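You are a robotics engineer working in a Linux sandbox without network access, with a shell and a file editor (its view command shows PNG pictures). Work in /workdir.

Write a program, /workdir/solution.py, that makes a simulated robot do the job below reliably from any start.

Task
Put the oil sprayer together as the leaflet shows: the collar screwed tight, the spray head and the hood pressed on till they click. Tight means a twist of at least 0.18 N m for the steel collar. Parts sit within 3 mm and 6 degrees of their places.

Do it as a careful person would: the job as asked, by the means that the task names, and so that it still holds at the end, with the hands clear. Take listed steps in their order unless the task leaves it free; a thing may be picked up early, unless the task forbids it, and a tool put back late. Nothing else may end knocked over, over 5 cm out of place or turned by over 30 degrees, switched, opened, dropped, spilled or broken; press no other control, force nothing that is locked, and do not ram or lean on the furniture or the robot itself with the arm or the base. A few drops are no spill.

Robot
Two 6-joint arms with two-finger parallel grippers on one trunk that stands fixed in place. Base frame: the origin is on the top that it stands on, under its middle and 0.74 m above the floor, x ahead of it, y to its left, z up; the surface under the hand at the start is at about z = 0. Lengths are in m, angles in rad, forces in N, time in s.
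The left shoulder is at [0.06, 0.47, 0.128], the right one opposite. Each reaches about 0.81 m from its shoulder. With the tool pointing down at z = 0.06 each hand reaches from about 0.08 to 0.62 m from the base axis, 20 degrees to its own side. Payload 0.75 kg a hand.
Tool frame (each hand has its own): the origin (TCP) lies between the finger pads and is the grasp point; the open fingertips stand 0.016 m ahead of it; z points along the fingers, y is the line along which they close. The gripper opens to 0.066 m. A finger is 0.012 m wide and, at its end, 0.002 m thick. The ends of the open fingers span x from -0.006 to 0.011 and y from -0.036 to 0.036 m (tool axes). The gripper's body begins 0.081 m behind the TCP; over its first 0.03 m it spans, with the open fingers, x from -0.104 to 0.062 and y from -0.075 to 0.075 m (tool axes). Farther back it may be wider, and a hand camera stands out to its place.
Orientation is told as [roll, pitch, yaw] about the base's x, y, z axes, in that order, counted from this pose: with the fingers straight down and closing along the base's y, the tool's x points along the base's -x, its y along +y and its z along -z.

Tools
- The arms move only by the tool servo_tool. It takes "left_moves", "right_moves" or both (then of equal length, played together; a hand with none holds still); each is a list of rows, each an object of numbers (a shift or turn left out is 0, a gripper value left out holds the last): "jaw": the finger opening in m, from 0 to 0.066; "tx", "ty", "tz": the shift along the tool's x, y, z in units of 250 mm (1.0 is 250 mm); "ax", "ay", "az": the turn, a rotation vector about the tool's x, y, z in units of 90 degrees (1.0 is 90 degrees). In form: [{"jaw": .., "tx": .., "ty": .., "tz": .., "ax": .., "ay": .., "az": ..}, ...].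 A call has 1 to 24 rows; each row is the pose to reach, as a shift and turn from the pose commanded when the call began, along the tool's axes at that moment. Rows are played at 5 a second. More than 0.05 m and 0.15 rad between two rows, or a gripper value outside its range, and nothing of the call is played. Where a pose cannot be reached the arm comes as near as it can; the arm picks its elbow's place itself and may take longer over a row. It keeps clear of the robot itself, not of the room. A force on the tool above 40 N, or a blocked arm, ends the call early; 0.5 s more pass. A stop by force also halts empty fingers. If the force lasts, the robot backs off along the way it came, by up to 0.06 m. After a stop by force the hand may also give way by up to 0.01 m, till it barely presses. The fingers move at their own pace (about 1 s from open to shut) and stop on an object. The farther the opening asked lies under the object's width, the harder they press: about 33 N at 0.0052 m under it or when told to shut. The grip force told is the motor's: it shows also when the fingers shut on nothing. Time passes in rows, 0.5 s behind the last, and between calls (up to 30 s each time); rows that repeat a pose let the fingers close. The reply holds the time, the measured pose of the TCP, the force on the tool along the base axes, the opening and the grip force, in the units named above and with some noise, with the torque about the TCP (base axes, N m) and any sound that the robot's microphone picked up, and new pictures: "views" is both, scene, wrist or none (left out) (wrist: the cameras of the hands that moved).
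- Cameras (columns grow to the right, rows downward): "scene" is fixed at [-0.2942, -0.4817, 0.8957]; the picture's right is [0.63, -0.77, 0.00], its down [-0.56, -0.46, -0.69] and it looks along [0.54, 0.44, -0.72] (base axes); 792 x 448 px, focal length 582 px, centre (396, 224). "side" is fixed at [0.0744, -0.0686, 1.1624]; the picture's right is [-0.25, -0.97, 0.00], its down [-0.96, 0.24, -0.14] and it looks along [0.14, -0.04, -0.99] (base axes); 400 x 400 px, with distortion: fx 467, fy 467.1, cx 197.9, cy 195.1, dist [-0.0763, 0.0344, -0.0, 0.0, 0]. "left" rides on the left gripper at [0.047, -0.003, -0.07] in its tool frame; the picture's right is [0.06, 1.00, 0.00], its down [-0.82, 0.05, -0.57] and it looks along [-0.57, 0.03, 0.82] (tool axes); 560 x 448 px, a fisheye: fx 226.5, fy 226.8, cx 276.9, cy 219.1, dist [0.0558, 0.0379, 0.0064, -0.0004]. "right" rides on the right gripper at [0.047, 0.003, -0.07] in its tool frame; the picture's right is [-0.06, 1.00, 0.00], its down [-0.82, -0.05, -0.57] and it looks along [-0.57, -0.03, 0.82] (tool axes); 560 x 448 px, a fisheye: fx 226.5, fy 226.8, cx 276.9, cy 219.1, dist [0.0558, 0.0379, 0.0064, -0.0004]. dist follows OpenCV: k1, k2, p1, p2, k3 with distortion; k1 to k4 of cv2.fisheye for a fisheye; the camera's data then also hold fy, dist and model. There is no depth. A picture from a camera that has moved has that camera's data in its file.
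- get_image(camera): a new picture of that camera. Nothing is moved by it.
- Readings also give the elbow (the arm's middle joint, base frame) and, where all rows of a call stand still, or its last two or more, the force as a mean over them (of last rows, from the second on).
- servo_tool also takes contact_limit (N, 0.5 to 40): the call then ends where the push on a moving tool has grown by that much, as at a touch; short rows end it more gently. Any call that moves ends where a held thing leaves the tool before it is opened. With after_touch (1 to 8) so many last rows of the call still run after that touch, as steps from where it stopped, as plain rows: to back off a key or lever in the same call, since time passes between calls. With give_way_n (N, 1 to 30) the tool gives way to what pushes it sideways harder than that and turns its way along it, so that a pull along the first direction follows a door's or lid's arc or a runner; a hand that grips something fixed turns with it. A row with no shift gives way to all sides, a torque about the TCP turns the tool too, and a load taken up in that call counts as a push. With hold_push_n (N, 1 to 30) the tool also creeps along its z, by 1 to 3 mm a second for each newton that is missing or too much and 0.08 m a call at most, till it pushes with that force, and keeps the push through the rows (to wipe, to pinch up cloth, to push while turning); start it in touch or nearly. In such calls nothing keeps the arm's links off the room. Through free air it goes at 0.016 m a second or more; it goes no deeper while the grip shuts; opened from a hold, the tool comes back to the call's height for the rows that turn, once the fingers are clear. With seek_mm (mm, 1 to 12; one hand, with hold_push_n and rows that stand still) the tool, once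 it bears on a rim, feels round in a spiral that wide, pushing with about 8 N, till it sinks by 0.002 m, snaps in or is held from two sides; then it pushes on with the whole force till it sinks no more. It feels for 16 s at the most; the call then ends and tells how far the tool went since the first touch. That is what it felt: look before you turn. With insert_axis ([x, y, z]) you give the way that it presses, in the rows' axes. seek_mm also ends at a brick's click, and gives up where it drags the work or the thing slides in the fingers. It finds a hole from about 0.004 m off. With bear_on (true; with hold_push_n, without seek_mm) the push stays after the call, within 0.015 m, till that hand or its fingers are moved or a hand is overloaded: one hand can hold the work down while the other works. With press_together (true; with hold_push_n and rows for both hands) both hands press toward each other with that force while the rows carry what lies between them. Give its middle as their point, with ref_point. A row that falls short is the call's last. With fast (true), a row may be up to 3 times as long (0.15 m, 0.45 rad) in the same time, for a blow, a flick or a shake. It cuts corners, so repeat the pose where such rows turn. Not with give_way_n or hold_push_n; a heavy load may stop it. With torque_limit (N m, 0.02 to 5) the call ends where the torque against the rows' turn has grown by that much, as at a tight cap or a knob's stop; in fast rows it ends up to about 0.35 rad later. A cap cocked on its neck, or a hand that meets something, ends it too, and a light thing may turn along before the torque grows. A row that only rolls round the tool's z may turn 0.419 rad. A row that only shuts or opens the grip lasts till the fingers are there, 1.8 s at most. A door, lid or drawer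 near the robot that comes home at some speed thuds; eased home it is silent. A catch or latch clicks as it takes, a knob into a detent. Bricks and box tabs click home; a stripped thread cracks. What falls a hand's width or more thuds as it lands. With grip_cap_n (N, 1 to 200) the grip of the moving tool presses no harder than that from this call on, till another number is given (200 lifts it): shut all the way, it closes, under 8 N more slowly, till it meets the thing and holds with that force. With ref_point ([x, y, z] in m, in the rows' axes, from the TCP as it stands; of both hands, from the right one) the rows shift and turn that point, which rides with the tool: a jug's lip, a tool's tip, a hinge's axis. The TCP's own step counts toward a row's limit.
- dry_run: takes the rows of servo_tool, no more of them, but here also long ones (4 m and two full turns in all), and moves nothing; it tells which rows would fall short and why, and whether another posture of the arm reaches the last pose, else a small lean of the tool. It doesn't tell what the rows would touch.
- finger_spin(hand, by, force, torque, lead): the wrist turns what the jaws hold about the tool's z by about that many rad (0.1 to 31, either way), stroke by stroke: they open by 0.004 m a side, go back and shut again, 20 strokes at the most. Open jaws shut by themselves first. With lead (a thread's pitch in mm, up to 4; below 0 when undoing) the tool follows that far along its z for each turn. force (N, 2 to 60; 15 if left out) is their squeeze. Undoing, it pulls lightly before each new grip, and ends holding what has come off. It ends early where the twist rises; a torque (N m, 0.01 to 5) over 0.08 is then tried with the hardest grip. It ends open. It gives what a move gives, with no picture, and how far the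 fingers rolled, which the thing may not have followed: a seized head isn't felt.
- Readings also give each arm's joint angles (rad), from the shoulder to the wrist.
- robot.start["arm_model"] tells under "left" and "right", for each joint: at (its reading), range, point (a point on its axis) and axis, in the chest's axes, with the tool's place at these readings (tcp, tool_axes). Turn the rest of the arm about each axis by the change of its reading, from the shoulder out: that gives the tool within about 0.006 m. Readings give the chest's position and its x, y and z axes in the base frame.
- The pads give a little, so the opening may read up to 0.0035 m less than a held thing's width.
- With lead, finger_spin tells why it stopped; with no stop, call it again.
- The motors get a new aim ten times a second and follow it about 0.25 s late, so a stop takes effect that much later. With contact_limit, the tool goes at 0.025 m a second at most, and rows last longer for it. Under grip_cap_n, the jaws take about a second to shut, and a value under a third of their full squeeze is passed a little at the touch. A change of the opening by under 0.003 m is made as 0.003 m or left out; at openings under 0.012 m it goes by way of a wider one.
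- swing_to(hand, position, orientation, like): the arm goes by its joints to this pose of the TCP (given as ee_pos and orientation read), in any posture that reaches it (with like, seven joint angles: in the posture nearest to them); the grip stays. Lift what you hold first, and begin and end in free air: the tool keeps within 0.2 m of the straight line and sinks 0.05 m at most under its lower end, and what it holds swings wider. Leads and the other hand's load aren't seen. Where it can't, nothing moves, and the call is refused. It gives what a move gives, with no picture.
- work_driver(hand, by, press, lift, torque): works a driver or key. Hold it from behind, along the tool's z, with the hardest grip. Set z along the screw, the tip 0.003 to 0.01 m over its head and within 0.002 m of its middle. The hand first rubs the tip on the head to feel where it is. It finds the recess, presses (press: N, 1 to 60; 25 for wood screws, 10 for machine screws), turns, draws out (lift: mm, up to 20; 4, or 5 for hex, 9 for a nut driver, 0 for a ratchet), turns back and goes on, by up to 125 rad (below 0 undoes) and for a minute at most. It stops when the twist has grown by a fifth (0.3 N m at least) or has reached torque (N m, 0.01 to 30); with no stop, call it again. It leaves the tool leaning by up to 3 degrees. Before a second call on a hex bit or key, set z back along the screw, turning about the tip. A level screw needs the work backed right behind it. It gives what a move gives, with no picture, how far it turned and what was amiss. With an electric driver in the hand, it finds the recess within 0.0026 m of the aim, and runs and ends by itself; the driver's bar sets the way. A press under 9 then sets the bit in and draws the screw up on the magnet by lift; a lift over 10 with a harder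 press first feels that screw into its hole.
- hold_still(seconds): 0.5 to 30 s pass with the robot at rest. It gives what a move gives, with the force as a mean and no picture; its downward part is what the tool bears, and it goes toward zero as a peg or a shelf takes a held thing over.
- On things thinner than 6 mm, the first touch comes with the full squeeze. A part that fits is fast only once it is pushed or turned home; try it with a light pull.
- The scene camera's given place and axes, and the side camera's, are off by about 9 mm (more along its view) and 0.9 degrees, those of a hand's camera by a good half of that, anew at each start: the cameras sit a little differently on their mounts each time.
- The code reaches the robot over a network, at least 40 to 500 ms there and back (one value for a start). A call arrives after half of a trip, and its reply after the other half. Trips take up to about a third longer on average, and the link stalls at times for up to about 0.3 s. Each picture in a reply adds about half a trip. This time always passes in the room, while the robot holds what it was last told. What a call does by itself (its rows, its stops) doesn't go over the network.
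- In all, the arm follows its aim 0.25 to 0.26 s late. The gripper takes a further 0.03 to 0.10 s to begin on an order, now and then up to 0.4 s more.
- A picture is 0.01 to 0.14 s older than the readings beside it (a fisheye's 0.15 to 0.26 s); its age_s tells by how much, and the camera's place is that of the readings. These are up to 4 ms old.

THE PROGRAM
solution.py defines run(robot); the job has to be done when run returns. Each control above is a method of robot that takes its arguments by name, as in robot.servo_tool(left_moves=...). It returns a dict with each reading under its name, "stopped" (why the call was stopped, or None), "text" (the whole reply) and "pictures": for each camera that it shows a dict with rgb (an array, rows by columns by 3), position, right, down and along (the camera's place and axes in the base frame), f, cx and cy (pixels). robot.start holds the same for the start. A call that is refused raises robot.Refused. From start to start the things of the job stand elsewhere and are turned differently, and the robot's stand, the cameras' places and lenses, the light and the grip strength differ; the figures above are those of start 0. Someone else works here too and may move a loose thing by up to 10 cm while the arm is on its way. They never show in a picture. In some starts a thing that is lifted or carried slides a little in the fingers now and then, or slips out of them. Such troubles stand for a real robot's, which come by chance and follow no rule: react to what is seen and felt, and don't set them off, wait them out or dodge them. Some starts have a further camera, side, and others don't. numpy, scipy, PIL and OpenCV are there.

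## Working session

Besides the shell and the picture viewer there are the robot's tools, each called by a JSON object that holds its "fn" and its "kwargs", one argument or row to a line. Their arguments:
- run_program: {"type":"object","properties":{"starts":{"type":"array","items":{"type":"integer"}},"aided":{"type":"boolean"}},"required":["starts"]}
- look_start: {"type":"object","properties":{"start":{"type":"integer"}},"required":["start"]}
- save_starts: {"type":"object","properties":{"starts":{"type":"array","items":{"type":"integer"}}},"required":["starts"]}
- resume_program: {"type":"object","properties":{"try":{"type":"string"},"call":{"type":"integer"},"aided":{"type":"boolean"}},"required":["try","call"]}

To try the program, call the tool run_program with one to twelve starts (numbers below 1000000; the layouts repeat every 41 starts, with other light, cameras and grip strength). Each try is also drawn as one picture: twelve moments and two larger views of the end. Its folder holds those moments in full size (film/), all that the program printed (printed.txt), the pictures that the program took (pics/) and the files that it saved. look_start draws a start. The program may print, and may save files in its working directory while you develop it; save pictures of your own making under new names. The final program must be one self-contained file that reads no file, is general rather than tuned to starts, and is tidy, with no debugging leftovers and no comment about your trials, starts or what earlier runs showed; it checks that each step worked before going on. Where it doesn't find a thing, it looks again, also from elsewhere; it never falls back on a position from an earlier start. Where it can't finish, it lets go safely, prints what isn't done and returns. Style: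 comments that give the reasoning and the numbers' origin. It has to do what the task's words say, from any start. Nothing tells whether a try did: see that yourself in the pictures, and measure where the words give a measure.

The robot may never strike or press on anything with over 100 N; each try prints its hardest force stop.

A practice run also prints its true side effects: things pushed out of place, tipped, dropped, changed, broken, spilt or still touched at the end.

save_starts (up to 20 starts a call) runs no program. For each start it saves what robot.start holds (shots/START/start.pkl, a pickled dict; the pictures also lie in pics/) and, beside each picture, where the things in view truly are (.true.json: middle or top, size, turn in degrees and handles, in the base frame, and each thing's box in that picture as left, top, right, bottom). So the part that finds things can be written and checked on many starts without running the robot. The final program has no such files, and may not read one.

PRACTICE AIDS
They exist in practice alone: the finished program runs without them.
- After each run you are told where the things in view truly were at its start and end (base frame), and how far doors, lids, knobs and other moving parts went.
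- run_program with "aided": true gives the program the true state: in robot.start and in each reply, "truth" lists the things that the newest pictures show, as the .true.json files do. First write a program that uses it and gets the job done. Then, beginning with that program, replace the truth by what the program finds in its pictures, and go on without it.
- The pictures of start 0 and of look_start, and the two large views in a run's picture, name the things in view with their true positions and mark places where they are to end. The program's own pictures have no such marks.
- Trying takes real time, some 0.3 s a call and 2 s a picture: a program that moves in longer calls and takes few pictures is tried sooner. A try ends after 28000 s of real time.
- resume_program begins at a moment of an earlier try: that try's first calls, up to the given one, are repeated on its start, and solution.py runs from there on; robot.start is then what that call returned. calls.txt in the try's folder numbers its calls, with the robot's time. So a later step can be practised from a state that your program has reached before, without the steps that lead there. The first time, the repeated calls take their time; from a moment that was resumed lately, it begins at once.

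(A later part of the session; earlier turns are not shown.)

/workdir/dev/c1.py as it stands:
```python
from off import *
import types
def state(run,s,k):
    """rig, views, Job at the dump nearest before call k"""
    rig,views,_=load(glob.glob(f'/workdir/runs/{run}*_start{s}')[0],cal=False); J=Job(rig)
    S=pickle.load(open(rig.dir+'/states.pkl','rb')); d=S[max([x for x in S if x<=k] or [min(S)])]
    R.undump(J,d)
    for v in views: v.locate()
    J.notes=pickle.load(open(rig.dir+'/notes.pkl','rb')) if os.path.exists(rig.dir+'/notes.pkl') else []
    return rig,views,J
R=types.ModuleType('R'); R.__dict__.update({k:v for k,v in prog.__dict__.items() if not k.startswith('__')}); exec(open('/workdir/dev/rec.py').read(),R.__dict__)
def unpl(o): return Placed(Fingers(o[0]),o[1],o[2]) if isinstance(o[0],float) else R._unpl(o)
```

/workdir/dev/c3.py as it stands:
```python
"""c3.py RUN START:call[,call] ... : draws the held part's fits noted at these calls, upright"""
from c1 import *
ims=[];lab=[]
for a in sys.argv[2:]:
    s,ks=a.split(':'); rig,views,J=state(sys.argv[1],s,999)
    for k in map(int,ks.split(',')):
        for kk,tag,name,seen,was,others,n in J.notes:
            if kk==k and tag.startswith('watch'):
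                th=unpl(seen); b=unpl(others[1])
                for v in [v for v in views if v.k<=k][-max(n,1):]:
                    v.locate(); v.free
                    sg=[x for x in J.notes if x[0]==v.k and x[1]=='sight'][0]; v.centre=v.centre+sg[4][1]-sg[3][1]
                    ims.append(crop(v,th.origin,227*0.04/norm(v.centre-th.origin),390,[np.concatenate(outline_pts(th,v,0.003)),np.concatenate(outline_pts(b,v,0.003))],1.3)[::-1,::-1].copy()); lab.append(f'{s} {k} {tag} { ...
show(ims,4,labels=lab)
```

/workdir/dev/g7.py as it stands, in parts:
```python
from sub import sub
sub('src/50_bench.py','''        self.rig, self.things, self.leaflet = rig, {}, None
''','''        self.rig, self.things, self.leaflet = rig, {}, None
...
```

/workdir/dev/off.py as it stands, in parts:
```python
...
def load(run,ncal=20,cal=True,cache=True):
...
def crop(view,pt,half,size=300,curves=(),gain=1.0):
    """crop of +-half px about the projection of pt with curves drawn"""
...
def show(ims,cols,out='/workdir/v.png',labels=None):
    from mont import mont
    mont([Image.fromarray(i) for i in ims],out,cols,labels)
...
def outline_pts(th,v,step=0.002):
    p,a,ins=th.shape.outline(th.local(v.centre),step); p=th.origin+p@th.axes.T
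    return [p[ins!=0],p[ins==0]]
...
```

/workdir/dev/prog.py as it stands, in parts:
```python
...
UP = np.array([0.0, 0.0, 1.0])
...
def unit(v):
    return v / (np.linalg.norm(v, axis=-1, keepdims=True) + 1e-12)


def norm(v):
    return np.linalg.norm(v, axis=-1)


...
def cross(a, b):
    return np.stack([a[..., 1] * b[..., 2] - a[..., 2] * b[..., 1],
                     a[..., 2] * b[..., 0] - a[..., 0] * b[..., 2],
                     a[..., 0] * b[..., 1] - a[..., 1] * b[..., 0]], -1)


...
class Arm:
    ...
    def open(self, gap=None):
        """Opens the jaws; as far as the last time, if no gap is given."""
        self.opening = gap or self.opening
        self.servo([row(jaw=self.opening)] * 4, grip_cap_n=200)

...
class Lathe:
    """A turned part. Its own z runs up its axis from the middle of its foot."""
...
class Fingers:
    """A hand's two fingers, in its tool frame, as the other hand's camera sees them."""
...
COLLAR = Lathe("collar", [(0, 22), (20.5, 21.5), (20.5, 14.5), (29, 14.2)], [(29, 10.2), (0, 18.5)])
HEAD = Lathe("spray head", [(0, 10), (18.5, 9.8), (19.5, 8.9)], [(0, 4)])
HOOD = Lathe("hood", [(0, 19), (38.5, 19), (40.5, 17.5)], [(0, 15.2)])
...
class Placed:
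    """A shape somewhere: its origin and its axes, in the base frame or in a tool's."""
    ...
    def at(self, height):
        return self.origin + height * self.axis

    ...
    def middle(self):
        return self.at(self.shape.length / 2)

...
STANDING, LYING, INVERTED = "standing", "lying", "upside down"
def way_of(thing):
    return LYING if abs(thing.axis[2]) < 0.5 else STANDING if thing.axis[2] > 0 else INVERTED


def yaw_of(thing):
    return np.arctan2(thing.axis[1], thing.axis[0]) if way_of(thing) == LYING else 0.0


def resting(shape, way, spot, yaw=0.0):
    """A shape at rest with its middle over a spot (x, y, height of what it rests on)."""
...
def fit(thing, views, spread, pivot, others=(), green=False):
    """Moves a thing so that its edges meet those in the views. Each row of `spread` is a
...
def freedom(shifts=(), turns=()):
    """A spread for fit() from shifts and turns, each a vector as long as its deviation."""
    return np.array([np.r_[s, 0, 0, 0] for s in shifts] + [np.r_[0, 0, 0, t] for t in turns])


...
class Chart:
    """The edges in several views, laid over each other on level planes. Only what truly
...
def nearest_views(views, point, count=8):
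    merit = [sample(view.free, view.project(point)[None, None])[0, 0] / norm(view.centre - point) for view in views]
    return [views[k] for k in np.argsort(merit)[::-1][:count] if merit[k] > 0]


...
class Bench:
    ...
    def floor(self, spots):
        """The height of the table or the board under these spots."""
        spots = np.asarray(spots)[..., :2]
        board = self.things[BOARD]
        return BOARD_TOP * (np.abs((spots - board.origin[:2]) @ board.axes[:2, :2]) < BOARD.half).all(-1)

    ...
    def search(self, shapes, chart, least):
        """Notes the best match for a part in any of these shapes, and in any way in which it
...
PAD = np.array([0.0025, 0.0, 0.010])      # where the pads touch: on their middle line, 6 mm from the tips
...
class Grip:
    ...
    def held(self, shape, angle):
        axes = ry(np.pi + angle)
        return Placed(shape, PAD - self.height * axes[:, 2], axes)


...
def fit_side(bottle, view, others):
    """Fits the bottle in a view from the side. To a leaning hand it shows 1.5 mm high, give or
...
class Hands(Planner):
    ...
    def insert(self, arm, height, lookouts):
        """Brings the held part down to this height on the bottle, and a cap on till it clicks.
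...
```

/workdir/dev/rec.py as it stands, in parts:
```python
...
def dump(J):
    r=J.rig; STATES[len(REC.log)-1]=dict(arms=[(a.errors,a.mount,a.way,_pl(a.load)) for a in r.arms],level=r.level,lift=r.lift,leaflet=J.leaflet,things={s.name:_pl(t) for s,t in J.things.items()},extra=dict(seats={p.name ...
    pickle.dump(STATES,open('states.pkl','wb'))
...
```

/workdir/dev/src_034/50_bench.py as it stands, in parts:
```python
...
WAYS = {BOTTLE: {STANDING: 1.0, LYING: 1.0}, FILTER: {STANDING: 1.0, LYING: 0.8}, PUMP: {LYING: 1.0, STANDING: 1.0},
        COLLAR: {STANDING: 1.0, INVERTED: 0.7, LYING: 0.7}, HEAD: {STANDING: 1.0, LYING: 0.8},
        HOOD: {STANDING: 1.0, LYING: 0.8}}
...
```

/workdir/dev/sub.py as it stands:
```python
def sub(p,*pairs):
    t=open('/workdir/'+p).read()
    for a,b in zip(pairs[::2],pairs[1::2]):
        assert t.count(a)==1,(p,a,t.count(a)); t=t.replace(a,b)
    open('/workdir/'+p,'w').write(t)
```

{"fn": "run_program", "kwargs": {
  "starts": [141,143,145,149,152,158]
}}

```text
start 141: the program ran to its end; ended at 1487 s after 650 calls; force stops 0; side effects: none; picture: runs/035_start141/film.png
truly, at the start (base frame, m): glass sprayer bottle middle [0.268, -0.1, 0.068], turned -90.0 degrees; steel filter tube middle [0.365, -0.006, 0.059], turned -45.0 degrees; white spray pump middle [0.384, -0.148, 0.024], turned 106.0 degrees; steel collar middle [0.373, -0.219, 0.027], turned -54.0 degrees; green spray head middle [0.217, -0.041, 0.022], turned 70.0 degrees; pale green hood middle [0.358, -0.287, 0.032], turned -101.0 degrees; drying block middle [0.308, 0.065, 0.032], turned -90.0 degrees; small maple board middle [0.308, -0.1, 0.006], turned -90.0 degrees; oil sprayer leaflet middle [0.571, -0.088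, 0.133], turned -90.0 degrees
truly, at the end (base frame, m): glass sprayer bottle middle [0.215, 0.019, 0.068], turned -74.0 degrees; steel filter tube middle [0.215, 0.019, 0.079], turned -45.0 degrees; white spray pump middle [0.216, 0.019, 0.098], turned -140.0 degrees; steel collar middle [0.215, 0.019, 0.125], turned -169.0 degrees; green spray head middle [0.216, 0.019, 0.157], turned -21.0 degrees; pale green hood middle [0.215, 0.019, 0.152], turned 27.0 degrees; small maple board middle [0.308, -0.1, 0.006], turned -90.0 degrees; drying block middle [0.308, 0.065, 0.032], turned -90.0 degrees
Trouble: dropped on purpose.
Trouble: the filter tube is not seen at its place.
Trouble: dropped on purpose.
Trouble: the spray head is not between the fingers.
Trouble: the spray head is not between the fingers.
Trouble: dropped on purpose.
The oil sprayer is put together.

start 143: the program ran to its end; ended at 1265 s after 477 calls; force stops 0; side effects: none; picture: runs/035_start143/film.png
truly, at the start (base frame, m): glass sprayer bottle middle [0.261, -0.009, 0.068], turned 105.0 degrees; steel filter tube middle [0.308, 0.175, 0.064], turned -90.0 degrees; white spray pump middle [0.344, 0.295, 0.024], turned -4.0 degrees; steel collar middle [0.407, 0.074, 0.027], turned -107.0 degrees; green spray head middle [0.18, -0.093, 0.022], turned 22.0 degrees; pale green hood middle [0.339, 0.071, 0.032], turned -97.0 degrees; drying block middle [0.308, 0.215, 0.032], turned -90.0 degrees; small maple board middle [0.308, 0.05, 0.006], turned -90.0 degrees; oil sprayer leaflet middle [0.577, 0.05, 0.133], turned -88.0 degrees
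truly, at the end (base frame, m): glass sprayer bottle middle [0.214, 0.011, 0.068], turned 90.0 degrees; steel filter tube middle [0.213, 0.012, 0.079], turned -150.0 degrees; white spray pump middle [0.214, 0.012, 0.098], turned -125.0 degrees; steel collar middle [0.214, 0.011, 0.125], turned 6.0 degrees; green spray head middle [0.214, 0.011, 0.157], turned 68.0 degrees; pale green hood middle [0.214, 0.011, 0.152], turned 29.0 degrees; drying block middle [0.307, 0.215, 0.032], turned -90.0 degrees; small maple board middle [0.308, 0.05, 0.006], turned -90.0 degrees
Trouble: dropped on purpose.
Trouble: the filter tube is not seen at its place.
Trouble: dropped on purpose.
Trouble: dropped on purpose.
The oil sprayer is put together.

start 145: the program ran to its end; ended at 1161 s after 496 calls; force stops 0; side effects: none; picture: runs/035_start145/film.png
truly, at the start (base frame, m): glass sprayer bottle middle [0.22, -0.165, 0.068], turned -88.0 degrees; steel filter tube middle [0.298, 0.149, 0.059], turned 71.0 degrees; white spray pump middle [0.285, 0.022, 0.023], turned -21.0 degrees; steel collar middle [0.301, -0.084, 0.027], turned 136.0 degrees; green spray head middle [0.136, 0.085, 0.022], turned 176.0 degrees; pale green hood middle [0.349, -0.004, 0.032], turned -85.0 degrees; drying block middle [0.248, 0.165, 0.032], turned -89.0 degrees; small maple board middle [0.252, 0.0, 0.006], turned -89.0 degrees; oil sprayer leaflet middle [0.521, 0.015, 0.133], turned -93.0 degrees
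truly, at the end (base frame, m): glass sprayer bottle middle [0.197, 0.014, 0.068], turned -91.0 degrees; steel filter tube middle [0.197, 0.014, 0.079], turned -35.0 degrees; white spray pump middle [0.196, 0.014, 0.098], turned 177.0 degrees; steel collar middle [0.197, 0.014, 0.125], turned 64.0 degrees; green spray head middle [0.196, 0.014, 0.157], turned -33.0 degrees; pale green hood middle [0.197, 0.014, 0.152], turned -134.0 degrees; drying block middle [0.249, 0.165, 0.032], turned -89.0 degrees
Trouble: dropped on purpose.
Trouble: dropped on purpose.
Trouble: dropped on purpose.
The oil sprayer is put together.

start 149: the program ran to its end; ended at 1291 s after 484 calls; force stops 0; side effects: none; picture: runs/035_start149/film.png
truly, at the start (base frame, m): glass sprayer bottle middle [0.316, -0.149, 0.068], turned -148.0 degrees; steel filter tube middle [0.443, 0.021, 0.059], turned 158.0 degrees; white spray pump middle [0.35, -0.072, 0.023], turned -57.0 degrees; steel collar middle [0.449, -0.152, 0.027], turned -172.0 degrees; green spray head middle [0.293, 0.027, 0.022], turned -164.0 degrees; pale green hood middle [0.414, -0.057, 0.032], turned -162.0 degrees; drying block middle [0.35, 0.095, 0.032], turned -90.0 degrees; small maple board middle [0.351, -0.07, 0.006], turned -90.0 degrees; oil sprayer leaflet middle [0.62, -0.019, 0.133], turned -92.0 degrees
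truly, at the end (base frame, m): glass sprayer bottle middle [0.25, -0.048, 0.068], turned -148.0 degrees; steel filter tube middle [0.25, -0.047, 0.079], turned 74.0 degrees; white spray pump middle [0.25, -0.048, 0.098], turned -178.0 degrees; steel collar middle [0.25, -0.048, 0.125], turned 102.0 degrees; green spray head middle [0.25, -0.048, 0.157], turned -119.0 degrees; pale green hood middle [0.25, -0.048, 0.152], turned 104.0 degrees; drying block middle [0.35, 0.095, 0.032], turned -90.0 degrees; herb rub tin middle [0.088, 0.715, 0.012], turned -79.0 degrees; small maple board middle [0.351, -0.07, 0.006], turned -90.0 degrees
Trouble: dropped on purpose.
Trouble: dropped on purpose.
Trouble: dropped on purpose.
The oil sprayer is put together.

start 152: the program ran to its end; ended at 1725 s after 686 calls; force stops 0; side effects: none; picture: runs/035_start152/film.png
truly, at the start (base frame, m): glass sprayer bottle middle [0.215, -0.161, 0.068], turned 122.0 degrees; steel filter tube middle [0.363, 0.003, 0.059], turned -90.0 degrees; white spray pump middle [0.298, -0.055, 0.023], turned -12.0 degrees; steel collar middle [0.357, -0.14, 0.027], turned -17.0 degrees; green spray head middle [0.159, -0.299, 0.022], turned -79.0 degrees; pale green hood middle [0.295, -0.197, 0.032], turned 94.0 degrees; oil sprayer leaflet middle [0.528, -0.073, 0.133], turned -90.0 degrees; small maple board middle [0.256, -0.069, 0.006], turned -90.0 degrees
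truly, at the end (base frame, m): glass sprayer bottle middle [0.163, 0.042, 0.068], turned 105.0 degrees; steel filter tube middle [0.163, 0.043, 0.079], turned 132.0 degrees; white spray pump middle [0.163, 0.042, 0.098], turned -123.0 degrees; steel collar middle [0.163, 0.042, 0.125], turned -42.0 degrees; green spray head middle [0.163, 0.042, 0.157], turned 138.0 degrees; pale green hood middle [0.163, 0.042, 0.152], turned 94.0 degrees; drying block middle [0.255, 0.096, 0.032], turned -90.0 degrees; small maple board middle [0.256, -0.069, 0.006], turned -90.0 degrees; herb rub tin middle [-0.012, 0.665, 0.012], turned -79.0 degrees
Trouble: dropped on purpose.
Trouble: dropped on purpose.
Trouble: the collar does not go in.
Trouble: dropped on purpose.
Trouble: the spray head is not between the fingers.
The oil sprayer is put together.

start 158: the program ran to its end; ended at 1388 s after 553 calls; force stops 0; side effects: none; picture: runs/035_start158/film.png
truly, at the start (base frame, m): glass sprayer bottle middle [0.343, -0.288, 0.068], turned 153.0 degrees; steel filter tube middle [0.339, 0.057, 0.059], turned -161.0 degrees; white spray pump middle [0.341, 0.131, 0.023], turned 169.0 degrees; steel collar middle [0.283, -0.137, 0.027], turned 56.0 degrees; green spray head middle [0.172, -0.146, 0.022], turned -125.0 degrees; pale green hood middle [0.329, 0.001, 0.032], turned -88.0 degrees; oil sprayer leaflet middle [0.541, -0.074, 0.133], turned -90.0 degrees; drying block middle [0.285, 0.143, 0.032], turned -91.0 degrees; small maple board middle [0.282, -0.022, 0.006], turned -91.0 degrees
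truly, at the end (base frame, m): glass sprayer bottle middle [0.182, -0.063, 0.068], turned 150.0 degrees; steel filter tube middle [0.181, -0.063, 0.079], turned -151.0 degrees; white spray pump middle [0.181, -0.064, 0.098], turned -92.0 degrees; steel collar middle [0.182, -0.063, 0.125], turned 55.0 degrees; green spray head middle [0.181, -0.064, 0.157], turned -20.0 degrees; pale green hood middle [0.182, -0.063, 0.152], turned -12.0 degrees; drying block middle [0.285, 0.143, 0.032], turned -91.0 degrees
Trouble: dropped on purpose.
Trouble: dropped on purpose.
Trouble: dropped on purpose.
Trouble: the hood is not seen at its place.
The oil sprayer is put together.
```

```bash
cd /workdir; for s in 141 152; do echo == $s; grep -n -B7 "not between" runs/035_start$s/out.txt | cut -c1-210; done; for s in 141 143 158; do echo == $s; grep -B5 -A0 "not seen at" runs/035_start$s/out.txt | cut -c1-210; done; python3 dev/sum.py 035 | grep -A12 start152 | grep collar
```

```text
== 141
153-[399] search spray head merit 0.268 ('standing', array([ 0.2102, -0.1316,  0.0231]), 0.25, dict_values([]))
154-[399] search bottle merit 0.087 ('standing', array([0.2118, 0.0198, 0.0853]), 0.16, dict_values([0.0, 0.02, 0.027, 0.0985]))
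155-[399] bottle [(np.float64(2.3), None), (np.float64(6.1), array([ 0.2124, -0.0094])), (np.float64(6.1), array([0.2125, 0.03  ])), (np.float64(6.8), array([ 0.2113, -0.0478])), (np.float64(6.5), array([0.2125
156-[399] mount spray head cost 1.4 right 0.0125 [-0.1736  0.     -0.9848]
157-[402] down spray head q 0.10 [-1.3  1.2 -0.1] tilt 0.0
158-[404] down spray head q 0.10 [-0.2  0.1 -0.1] tilt 0.0
159-[406] gripped right p [ 209.  -129.7   36.2] gap 24.5
160:[406] TROUBLE the spray head is not between the fingers
--
162-[451] search spray head merit 0.273 ('standing', array([ 0.2083, -0.1295,  0.0229]), 0.24, dict_values([]))
163-[451] search bottle merit 0.106 ('standing', array([0.212, 0.02 , 0.085]), 0.16, dict_values([0.0, 0.02, 0.027, 0.0985]))
164-[451] bottle [(np.float64(2.4), None), (np.float64(6.2), array([ 0.2124, -0.0094])), (np.float64(6.2), array([0.2125, 0.03  ])), (np.float64(6.8), array([ 0.2113, -0.0478])), (np.float64(6.5), array([0.2125
165-[451] mount spray head cost 1.5 right 0.0125 [ 0.1736  0.     -0.9848]
166-[454] down spray head q 0.11 [-0.6 -0.5  0.4] tilt 0.0
167-[456] down spray head q 0.12 [-0.3  0.2  0.3] tilt 0.0
168-[459] gripped right p [ 210.3 -132.4   35.1] gap 25.5
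169:[459] TROUBLE the spray head is not between the fingers
== 152
225-[542] search spray head merit 0.248 ('standing', array([ 0.2947, -0.0837,  0.0221]), 0.22, dict_values([]))
226-[542] search bottle merit 0.092 ('standing', array([0.1618, 0.0431, 0.085 ]), 0.14, dict_values([0.0, 0.02, 0.027, 0.0985]))
227-[542] bottle [(np.float64(2.8), None), (np.float64(6.3), array([ 0.1822, -0.0287])), (np.float64(6.4), array([0.1622, 0.0088])), (np.float64(6.6), array([ 0.2206, -0.0276])), (np.float64(6.5), array([ 0.201
228-[542] mount spray head cost 1.7 right 0.0125 [ 0.1736  0.     -0.9848]
229-[545] down spray head q 0.14 [-0.9  0.8  0.6] tilt 0.0
230-[547] down spray head q 0.13 [-0.5 -0.1  0.4] tilt 0.0
231-[549] gripped right p [294.7 -79.4  35. ] gap 24.5
232:[549] TROUBLE the spray head is not between the fingers
== 141
[117] search filter tube merit 0.140 ('lying', array([ 0.3133, -0.1296,  0.0276]), 0.2, dict_values([]))
[117] bottle [(np.float64(18.3), None), (np.float64(19.0), array([0.2106, 0.0176])), (np.float64(18.9), array([0.2113, 0.0578])), (np.float64(19.5), array([0.2113, 0.0978])), (np.float64(19.8), array([ 0.2706, 
[117] move filter tube cost 4.2 right 0.035 [-0.9397  0.     -0.342 ] to [ 0.2215 -0.19    0.0528]
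[120] down filter tube q 0.10 [-0.8  4.3 -0.2] tilt 4.1
[122] down filter tube q 0.08 [ 0.6  0.2 -0.7] tilt 0.7
[122] TROUBLE the filter tube is not seen at its place
== 143
[111] down bottle q 0.23 [0.  0.2 0.3] tilt 0.0
[114] gripped right p [270.5  -2.7 126. ] gap 32.5
[121] set bottle q 0.23 [-0.5  1.   0.1] tilt 0.0
[121] mount filter tube cost 5.1 right 0.068 [ 0.866  0.    -0.5  ]
[124] down filter tube q 0.08 [-0.9  2.6 -0.3] tilt 3.3
[124] TROUBLE the filter tube is not seen at its place
== 158
[448] bottle [(np.float64(5.7), None), (np.float64(8.9), array([0.2024, 0.0106])), (np.float64(9.1), array([ 0.1922, -0.0287])), (np.float64(8.4), array([0.1818, 0.0518])), (np.float64(11.7), array([ 0.2022, -0
[448] mount hood cost 5.7 right 0.02 [ 0.5    0.    -0.866]
[452] down hood q 0.28 [ -2.4 -40.7   1.9] tilt 0.6
[452] move hood cost 7.8 left 0.02 [-0.866  0.    -0.5  ] to [ 0.3219 -0.0728  0.0392]
[457] down hood q 0.08 [ 5.5 -2.2 -0.4] tilt 0.3
[457] TROUBLE the hood is not seen at its place
   collar: 
   collar: w0.15/1.0 neck0.13[-0.3,-0.1,0.,] L+0(15N) off1.4 sf L+3(16N) L-1 L+4 L+9 w0.17/2.8 neck0.12[-0.4,-0.4,0.,] off0.4 L+0 L-4(15N) L+8 w0.12/0.3 neck0.13[-0.6,-0.8,0.,] L-2(19N) off0.2 L+0 L-0 L+6(22N) w0.18/4.6 neck0.12[-1.1,-1.2,0.,] sf off1.1 L-0(18N) L+0 L+4 L+8 
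   ![354] TROUBLE the collar does not go in 
   collar: w0.16/0.2 neck0.16[-0.5,-1.1,-0.,] sf off1.7 L-3 L+2 L+0(17N) L+1 sf stop@12.74 t0.09 t0.29 t0.38 t0.44 t0.42 t0.49 
```

```bash
cd /workdir && grep -h "search spray" runs/035_start1{41,52,43,45,49,58}/out.txt | cut -c1-150; cd dev; cat > t19.py <<'E'
from c1 import *
prog.say=lambda *a:None
ims=[]
for s,k in ((141,399),(141,451),(152,542)):
    rig,views,J=state('035',s,k); vs=[v for v in views if v.k<=k][-20:]
    h=J.things[HEAD]; chart=Chart(vs); C=[]; orig=J.refit
    def refit(g,v,doubt=0.003):
        t=orig(g,v,doubt)
        if norm(t.middle-h.middle)<0.02:
            p=fit(t,nearest_views(vs,t.middle),freedom(np.diag([.001,.001,.0005]),[0.05*UP]),t.middle)
            print(s,k,way_of(g),np.round(t.middle,4),'yaw %.2f %.2f g %.2f q %.2f plain %.2f'%(yaw_of(g),yaw_of(t),g.quality,t.quality,p.quality)); C.append(t)
        return t
    J.refit=refit; del J.things[HEAD]; J.search([HEAD],chart,0.0)
    best=max((fit(resting(HEAD,LYING,np.r_[h.middle[:2],J.floor(h.middle)],y),nearest_views(vs,h.middle),freedom(np.diag([.002,.002,.001]),[0.1*UP]),h.middle,green=True) for y in np.arange(0,6.28,0.26)),key=lambda t:t.quality); print('  best lying yaw %.2f q %.2f'%(yaw_of(best),best.quality))
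    for v in nearest_views(vs,h.middle,6): ims.append(crop(v,h.middle,227*0.025/norm(v.centre-h.middle),260,[np.concatenate(outline_pts(c,v,0.003)) for c in C[:2]+[best]],1.2))
show(ims,6)
E
python3 t19.py
```

```text
[48] search spray head merit 0.453 ('standing', array([ 0.2173, -0.0417,  0.0224]), 0.33, dict_values([]))
[117] search spray head merit 0.378 ('standing', array([ 0.2172, -0.0415,  0.0221]), 0.31, dict_values([]))
[165] search spray head merit 0.351 ('standing', array([ 0.2171, -0.0413,  0.0221]), 0.28, dict_values([]))
[399] search spray head merit 0.268 ('standing', array([ 0.2102, -0.1316,  0.0231]), 0.25, dict_values([]))
[451] search spray head merit 0.273 ('standing', array([ 0.2083, -0.1295,  0.0229]), 0.24, dict_values([]))
[502] search spray head merit 0.276 ('lying', array([ 0.2083, -0.1289,  0.0223]), 0.28, dict_values([]))
[48] search spray head merit 0.407 ('standing', array([ 0.1588, -0.2988,  0.0216]), 0.31, dict_values([]))
[121] search spray head merit 0.393 ('standing', array([ 0.1587, -0.299 ,  0.0218]), 0.3, dict_values([]))
[265] search spray head merit 0.409 ('standing', array([ 0.1587, -0.2988,  0.0215]), 0.31, dict_values([]))
[404] search spray head merit 0.377 ('standing', array([ 0.1588, -0.2989,  0.0219]), 0.29, dict_values([]))
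[542] search spray head merit 0.248 ('standing', array([ 0.2947, -0.0837,  0.0221]), 0.22, dict_values([]))
[592] search spray head merit 0.248 ('lying', array([ 0.2941, -0.0828,  0.0221]), 0.25, dict_values([]))
[48] search spray head merit 0.406 ('standing', array([ 0.1885, -0.091 ,  0.0226]), 0.29, dict_values([]))
[105] search spray head merit 0.377 ('standing', array([ 0.1884, -0.0911,  0.0227]), 0.28, dict_values([]))
[165] search spray head merit 0.417 ('standing', array([ 0.1878, -0.0907,  0.0221]), 0.31, dict_values([]))
[254] search spray head merit 0.406 ('standing', array([ 0.1884, -0.0915,  0.0228]), 0.31, dict_values([]))
[48] search spray head merit 0.412 ('standing', array([0.1379, 0.0865, 0.022 ]), 0.31, dict_values([]))
[122] search spray head merit 0.410 ('standing', array([0.1377, 0.0865, 0.022 ]), 0.3, dict_values([]))
[266] search spray head merit 0.402 ('standing', array([0.1379, 0.0863, 0.0219]), 0.3, dict_values([]))
[48] search spray head merit 0.457 ('standing', array([0.2925, 0.0254, 0.0224]), 0.33, dict_values([]))
[125] search spray head merit 0.417 ('standing', array([0.2922, 0.0253, 0.0224]), 0.31, dict_values([]))
[239] search spray head merit 0.412 ('standing', array([0.2925, 0.0256, 0.0224]), 0.32, dict_values([]))
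[48] search spray head merit 0.389 ('standing', array([ 0.1679, -0.1448,  0.0218]), 0.3, dict_values([]))
[126] search spray head merit 0.358 ('standing', array([ 0.1678, -0.1449,  0.0218]), 0.29, dict_values([]))
[233] search spray head merit 0.348 ('standing', array([ 0.1677, -0.1448,  0.0217]), 0.3, dict_values([]))
141 399 standing [ 0.21   -0.1313  0.0224] yaw 0.00 0.00 g 0.92 q 0.10 plain 0.12
141 399 lying [ 0.2097 -0.1312  0.0222] yaw 1.60 1.56 g 0.95 q 0.13 plain 0.15
  best lying yaw 1.52 q 0.13
141 451 standing [ 0.2088 -0.13    0.0225] yaw 0.00 0.00 g 1.07 q 0.18 plain 0.23
141 451 lying [ 0.2079 -0.1301  0.0213] yaw 1.60 1.58 g 1.17 q 0.16 plain 0.21
  best lying yaw 0.00 q 0.20
152 542 standing [ 0.2949 -0.0837  0.0219] yaw 0.00 0.00 g 1.12 q 0.14 plain 0.19
152 542 lying [ 0.2953 -0.0833  0.022 ] yaw -1.08 -1.09 g 1.21 q 0.16 plain 0.23
  best lying yaw -1.08 q 0.16
```

View /workdir/v.png

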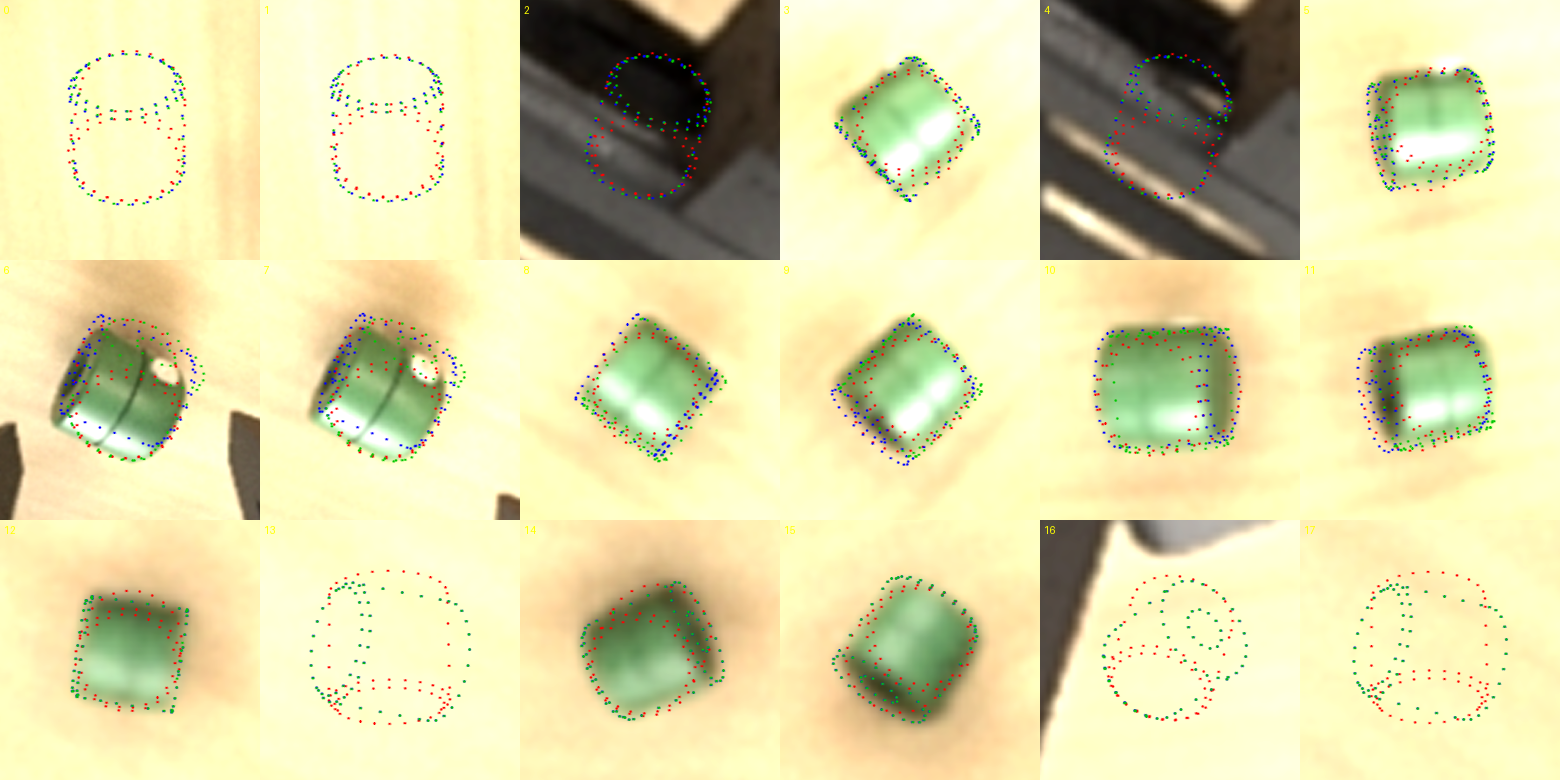

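```bash
cd /workdir/dev; python3 - <<'E'
import sys; sys.path.insert(0,'/workdir/dev')
from sub import sub
sub('src/50_bench.py','HEAD: {STANDING: 1.0, LYING: 0.8}','HEAD: {STANDING: 1.0, LYING: 1.0}')
E
cat > t20.py <<'E'
from c1 import *
ims=[];lab=[]
for run,s,ks in (('035',141,(120,122)),('035',143,(124,)),('035',158,(457,))):
    rig,views,J=state(run,s,ks[0]); V={v.k:v for v in views}
    for kk,tag,name,seen,was,others,n in J.notes:
        if kk in ks and tag=='down':
            th=unpl(seen); v=V[kk]; v.free
            ims.append(crop(v,th.middle,227*0.06/norm(v.centre-th.middle),400,[np.concatenate(outline_pts(th,v,0.003))],1.0)); lab.append(f'{s} {kk} {th.quality:.2f}')
show(ims,4,labels=lab)
E
python3 t20.py
```

```text
(no output)
```

View /workdir/v.png

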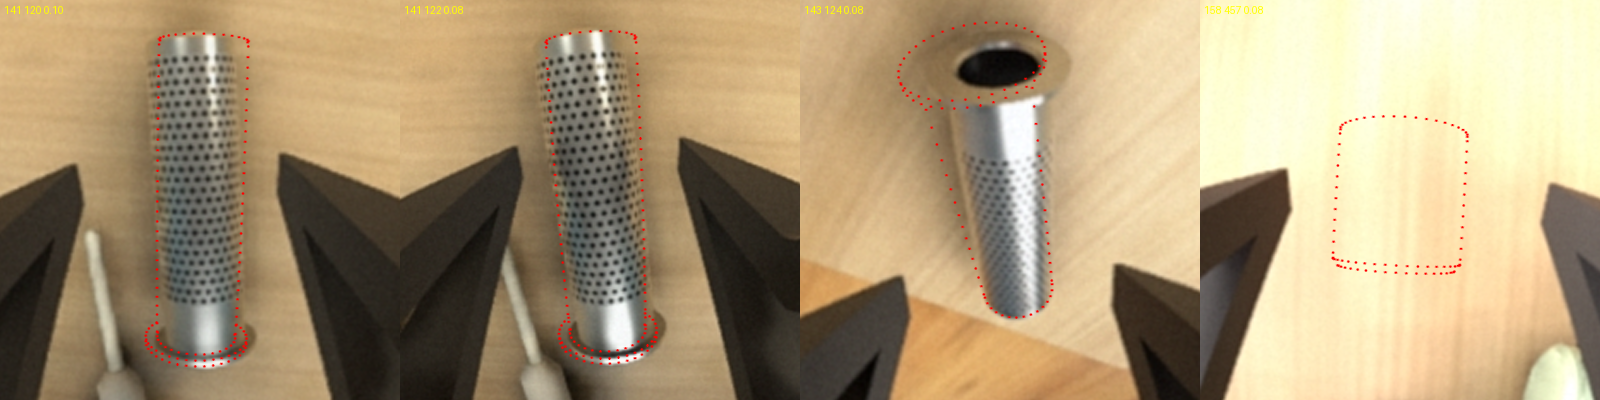

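```bash
cd /workdir; awk -F'[][]' '$2>=270 && $2<=356' runs/035_start152/out.txt | grep -v "^\[.*search" | cut -c1-150 | head -70; cd dev; python3 - <<'E'
import sys; sys.path.insert(0,'/workdir/dev')
from sub import sub
sub('dev/c3.py',"v.centre=v.centre+sg[4][1]-sg[3][1]","s0,s1=unpl(sg[4]),unpl(sg[3]); v.centre=v.centre+s0.at(s0.shape.length)-s1.at(s0.shape.length)")
E
```

```text
[270] down collar q 0.26 [0.3 0.2 0.1] tilt 0.0
[273] gripped right p [266.1 -78.7  37.5] gap 41.6
[275] lookouts 3.8 5.4 cost 6.8 5.5
[278] sight bottle q 0.16 [-0.5 -0.2 -0.1] tilt 0.0
[282] sight bottle q 0.23 [0.1 0.5 0.1] tilt 0.1
[282] fingers [-0.8 -0.3 -0.3]
[282] watch2 collar q 0.15 [ 0.1 -0.2 -0.6] tilt 1.0
[282] neck q 0.13 [-0.3 -0.1  0. ]
[283] lower 0.149 [  0.4   0.2 149.5] [ 3.4 13.9  3.3]
[284] poised [ -0.1  -0.4 146.9]
[285] sight bottle q 0.22 [ 0.7  0.7 -0.2] tilt 0.0
[285] fingers [-0.  -0.   0.8]
[285] watch1 collar q 0.24 [ 0.9 -0.9  0.6] tilt 2.8
[285] off 1.4
[290] settle failed [ 0.6148 -0.602   2.5485  0.2197 -6.4031  3.2786]
[290] poised [ -0.3   0.7 145.7]
[291] lower 0.136 [  0.3   0.  139.2] [ 4.6 14.5  6.2]
[292] lower 0.123 [ -0.2  -1.8 121.6] [ 0.1 -1.7 -3.4]
[293] poised [  0.5  -0.4 121.3]
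[294] lower 0.109 [  1.2   1.2 113.2] [1.5 1.3 3.1]
[295] lower 0.104 [  1.1   1.3 113. ] [2.1 3.9 8.8]
[297] sight bottle q 0.06 [ 3.3 -1.1  0.6] tilt 0.3
[298] sight bottle q 0.22 [ 0.9  0.7 -0.4] tilt 0.3
[299] sight bottle q 0.22 [ 1.   0.9 -0.3] tilt 0.1
[303] sight bottle q 0.16 [-1.2  0.  -0.1] tilt 0.0
[303] fingers [-0.2 -0.7 -0.8]
[303] watch2 collar q 0.17 [ 1.7 -1.9  0.9] tilt 2.8
[303] neck q 0.12 [-0.4 -0.4  0. ]
[305] poised [  0.4  -0.3 147.8]
[306] sight bottle q 0.15 [-0.9  0.1 -0. ] tilt 0.0
[306] fingers [-0.1  0.1  0.7]
[306] watch1 collar q 0.11 [-0.6  0.6 -1.3] tilt 0.1
[306] off 0.4
[306] poised [ -0.1   0.3 147.2]
[307] lower 0.136 [ -0.7   0.1 136.5] [2.7 8.8 3.4]
[308] lower 0.122 [  0.5   0.1 118.2] [ 3.7 14.7  3.2]
[311] poised [ -0.    0.2 121.2]
[312] lower 0.109 [  0.3   1.8 117.1] [2.1 2.2 4.2]
[314] sight bottle q 0.08 [-1.5 -0.   2.8] tilt 0.0
[315] sight bottle q 0.15 [-1.  -0.  -0.5] tilt 0.2
[316] sight bottle q 0.14 [-1.  -0.1 -0.4] tilt 0.2
[320] sight bottle q 0.14 [-0.3  2.6  1.8] tilt 0.3
[320] fingers [-0.6 -1.2 -1.7]
[320] watch2 collar q 0.12 [ 0.2 -0.2  1. ] tilt 0.3
[320] neck q 0.13 [-0.6 -0.8  0. ]
[321] lower 0.149 [ -0.1  -0.3 147.5] [ -4.8 -15.9  -9.1]
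[321] poised [ -0.1  -0.3 147.5]
[322] sight bottle q 0.17 [-0.5  2.2 -0.3] tilt 0.5
[322] fingers [0.1 0.1 2. ]
[322] watch1 collar q 0.23 [ 0.1 -0.1  0.6] tilt 0.5
[322] off 0.2
[324] poised [ -0.4   0.6 148.5]
[325] lower 0.136 [ -0.3   0.1 136.1] [-0.7 -3.5 -2.1]
[326] lower 0.122 [ -1.5   0.5 121.6] [-0.1 -1.  -3. ]
[328] poised [  0.5  -0.2 119.7]
[329] lower 0.109 [ -0.8   0.8 114.6] [ 5.5 18.2 10.5]
[331] sight bottle q 0.09 [ 3.7 -1.5  2.4] tilt 0.1
[332] sight bottle q 0.18 [-0.   1.4 -0.2] tilt 0.7
[333] sight bottle q 0.18 [ 0.1  1.7 -0.2] tilt 0.6
[337] sight bottle q 0.15 [-1.6 -0.4  0. ] tilt 0.2
[337] fingers [-1.2 -0.8 -1.1]
[337] watch2 collar q 0.18 [ 0.4 -0.3 -0.3] tilt 4.6
[337] neck q 0.12 [-1.1 -1.2  0. ]
[342] settle failed [ 0.2279  0.3132  1.8473 30.8084 -6.5878 -7.9521]
[342] poised [ -0.2   0.6 149.6]
[343] sight bottle q 0.14 [-1.7 -0.2 -0.1] tilt 0.2
[343] fingers [ 0.1 -0.1  1.2]
[343] watch1 collar q 0.09 [-0.5  0.5 -0.7] tilt 0.5
[343] off 1.1
[344] poised [ -0.2   0.6 147.4]
```

```bash
cd /workdir/dev; python3 c3.py 035 152:282,285,303,306,337
```

```text
(no output)
```

View /workdir/v.png

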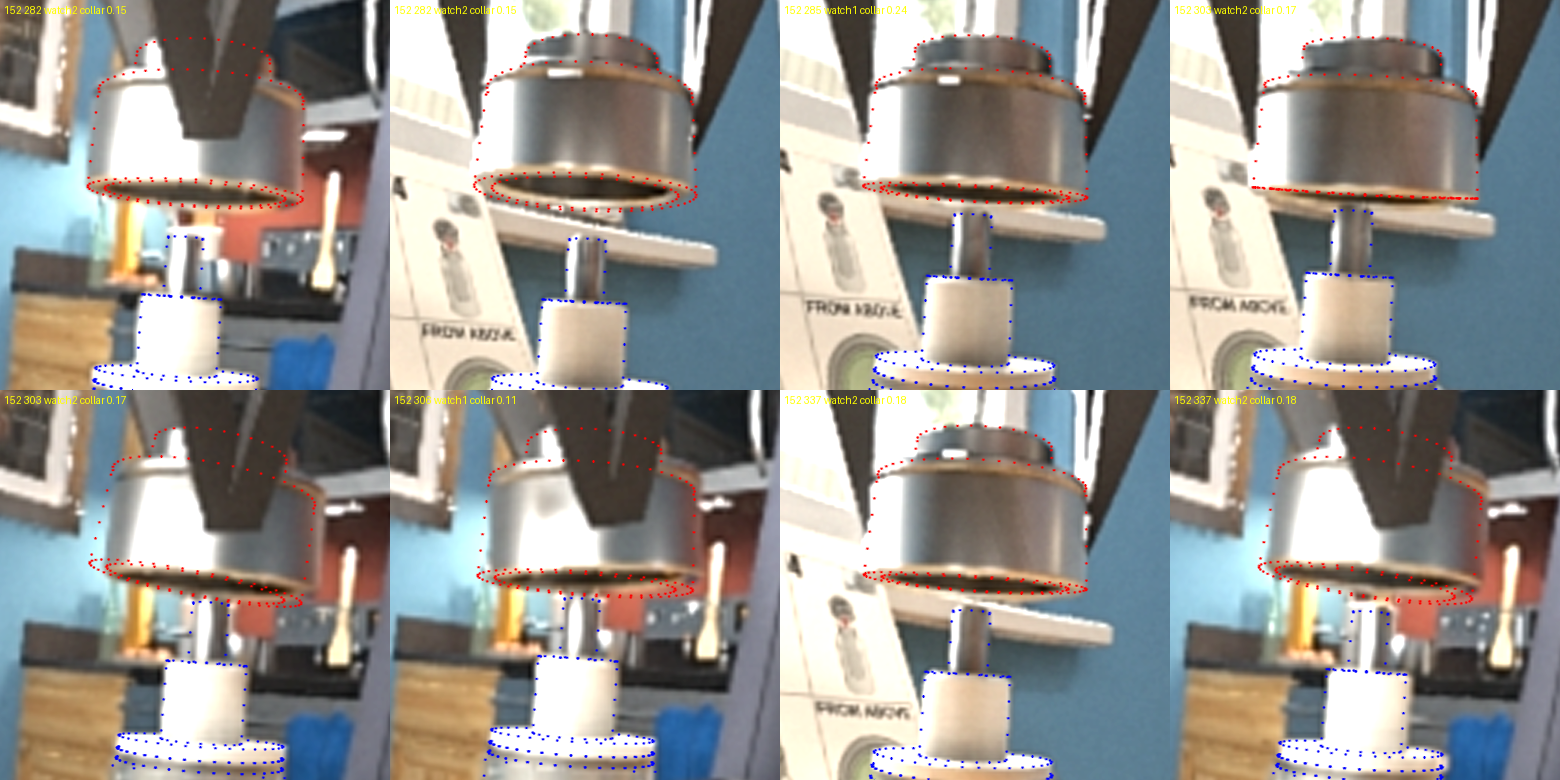

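```bash
cd /workdir/dev; cat > t21.py <<'E'
from c1 import *
out=[]
for i in (0,1):
    D=pickle.load(open(f'/tmp/sights{i}.pkl','rb'))
    for name,k,part,seen,was,others,item in D:
        if part not in('collar','hood'): continue
        ws=[]
        for v,ss,sw,so in item:
            v.free=np.float32(v.free); b=unpl(sw); s=fit_side(b,v,[unpl(o) for o in so]); L=b.shape.length; v.centre=v.centre+b.at(L)-s.at(L); ws.append(v)
        f=unpl(item[1][3][0]); f1=unpl(others[0]); held=unpl(was).moved(f.origin-f1.origin); across=unit(cross(b.origin-ws[0].centre,UP)); doubt=.003
        f2=fit(f,ws,freedom([doubt*across,doubt*cross(across,UP),doubt*UP]),f.origin,[held]); held=held.moved(f2.origin-f.origin)
        for v in ws: v.free=np.uint8(v.free); v.__dict__.pop('slopes')
        out.append((name,k,part,ws,held.origin,held.axes,f2.shape.gap,f2.origin,f2.axes))
    del D
pickle.dump(out,open('/tmp/collars.pkl','wb'))
E
python3 t21.py; cat > t22.py <<'E'
from c1 import *
PART=sys.argv[1]
D=[d for d in pickle.load(open('/tmp/collars.pkl','rb')) if d[2]==PART]
for d in D:
    for v in d[3]: v.free=np.float32(v.free)
def ev(shape,full=False):
    R=[]
    for name,k,part,ws,o,ax,gap,fo,fa in D:
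        f=Placed(Fingers(gap),fo,fa); held=Placed(shape,o,ax); pad=fo+fa@PAD; doubt=.003
        s=fit(held,ws,freedom(doubt*(fa*[.5,.12,.7]).T,[3*doubt*fa[:,0],12*doubt*fa[:,1]]),pad,[f])
        d=(s.middle-held.middle)@fa*1e3; t=np.degrees(cross(held.axis,s.axis)@fa); cam=sum(unit((v.centre-o)*[1,1,0]) for v in ws)@fa[:,0]
        R.append((s.quality,d[0],d[1],d[2],t[0],t[1],d[0]*np.sign(cam),t[1]*np.sign(cam)))
    R=np.array(R)
    if full: print('q x y z tx ty x*cam ty*cam\n mean',R.mean(0).round(3),'\n sd  ',R.std(0).round(3))
    return R[:,0].mean()
if PART=='collar':
    mk=lambda p:Lathe('c',[(0,p[0]),(p[1],p[2]),(p[3],p[4]),(p[5],p[6]),(p[5],p[7]),(p[8],p[9])],[(p[8],10.2),(0,p[10])])
    p=np.array([21,1.2,22,19.3,21.7,20.8,20.3,14.5,29,14.2,18.5]); ev(COLLAR,True)
else:
    mk=lambda p:Lathe('h',[(0,p[0]),(p[1],p[2]),(p[3],p[4])],[(0,p[5])])
    p=np.array([19,38.5,19,40.5,17.5,15.2]); ev(HOOD,True)
best=ev(mk(p),True)
for step in (0.6,0.3):
    for i in range(len(p)):
        for sg in (1,-1):
            moved=False
            for _ in range(3):
                q=p.copy(); q[i]+=sg*step; e=ev(mk(q))
                if e>best+0.0005: best,p,moved=e,q,True
                else: break
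            if moved: break
    print(p.round(2),round(best,3),flush=True)
ev(mk(p),True)
E
export OMP_NUM_THREADS=1 OPENBLAS_NUM_THREADS=1; (timeout 550 python3 t22.py collar > /tmp/a.txt & timeout 550 python3 t22.py hood > /tmp/b.txt; wait); cat /tmp/a.txt /tmp/b.txt
```

```text
q x y z tx ty x*cam ty*cam
 mean [ 0.187  0.342  0.001  0.158  0.045  2.057 -0.131 -2.292] 
 sd   [0.034 0.829 0.164 1.764 0.402 1.917 0.888 1.629]
q x y z tx ty x*cam ty*cam
 mean [ 0.158  0.372  0.01   0.331 -0.004  1.885 -0.164 -1.802] 
 sd   [0.028 0.81  0.14  1.719 0.352 1.495 0.876 1.594]
[19.8  0.  20.2 21.1 21.1 20.8 20.3 14.5 29.  13.  19.1] 0.201
[19.5  0.  20.2 21.1 20.8 20.8 20.3 14.5 29.  13.  19.1] 0.203
q x y z tx ty x*cam ty*cam
 mean [ 0.203 -0.217  0.024  0.378  0.123  1.615  0.61  -2.223] 
 sd   [0.037 1.476 0.211 1.886 0.51  2.237 1.362 1.634]
q x y z tx ty x*cam ty*cam
 mean [ 0.282  0.437 -0.055 -0.611 -0.114  0.334 -0.349 -0.602] 
 sd   [0.057 0.667 0.167 1.623 0.323 1.363 0.717 1.268]
q x y z tx ty x*cam ty*cam
 mean [ 0.282  0.437 -0.055 -0.611 -0.114  0.334 -0.349 -0.602] 
 sd   [0.057 0.667 0.167 1.623 0.323 1.363 0.717 1.268]
[19.  39.7 19.6 39.9 17.5 15.8] 0.301
[19.  39.7 19.3 39.6 17.5 15.8] 0.302
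q x y z tx ty x*cam ty*cam
 mean [ 0.302  0.572 -0.058 -0.607 -0.113  0.493 -0.491 -0.72 ] 
 sd   [0.063 0.654 0.15  1.633 0.35  1.462 0.717 1.364]
```

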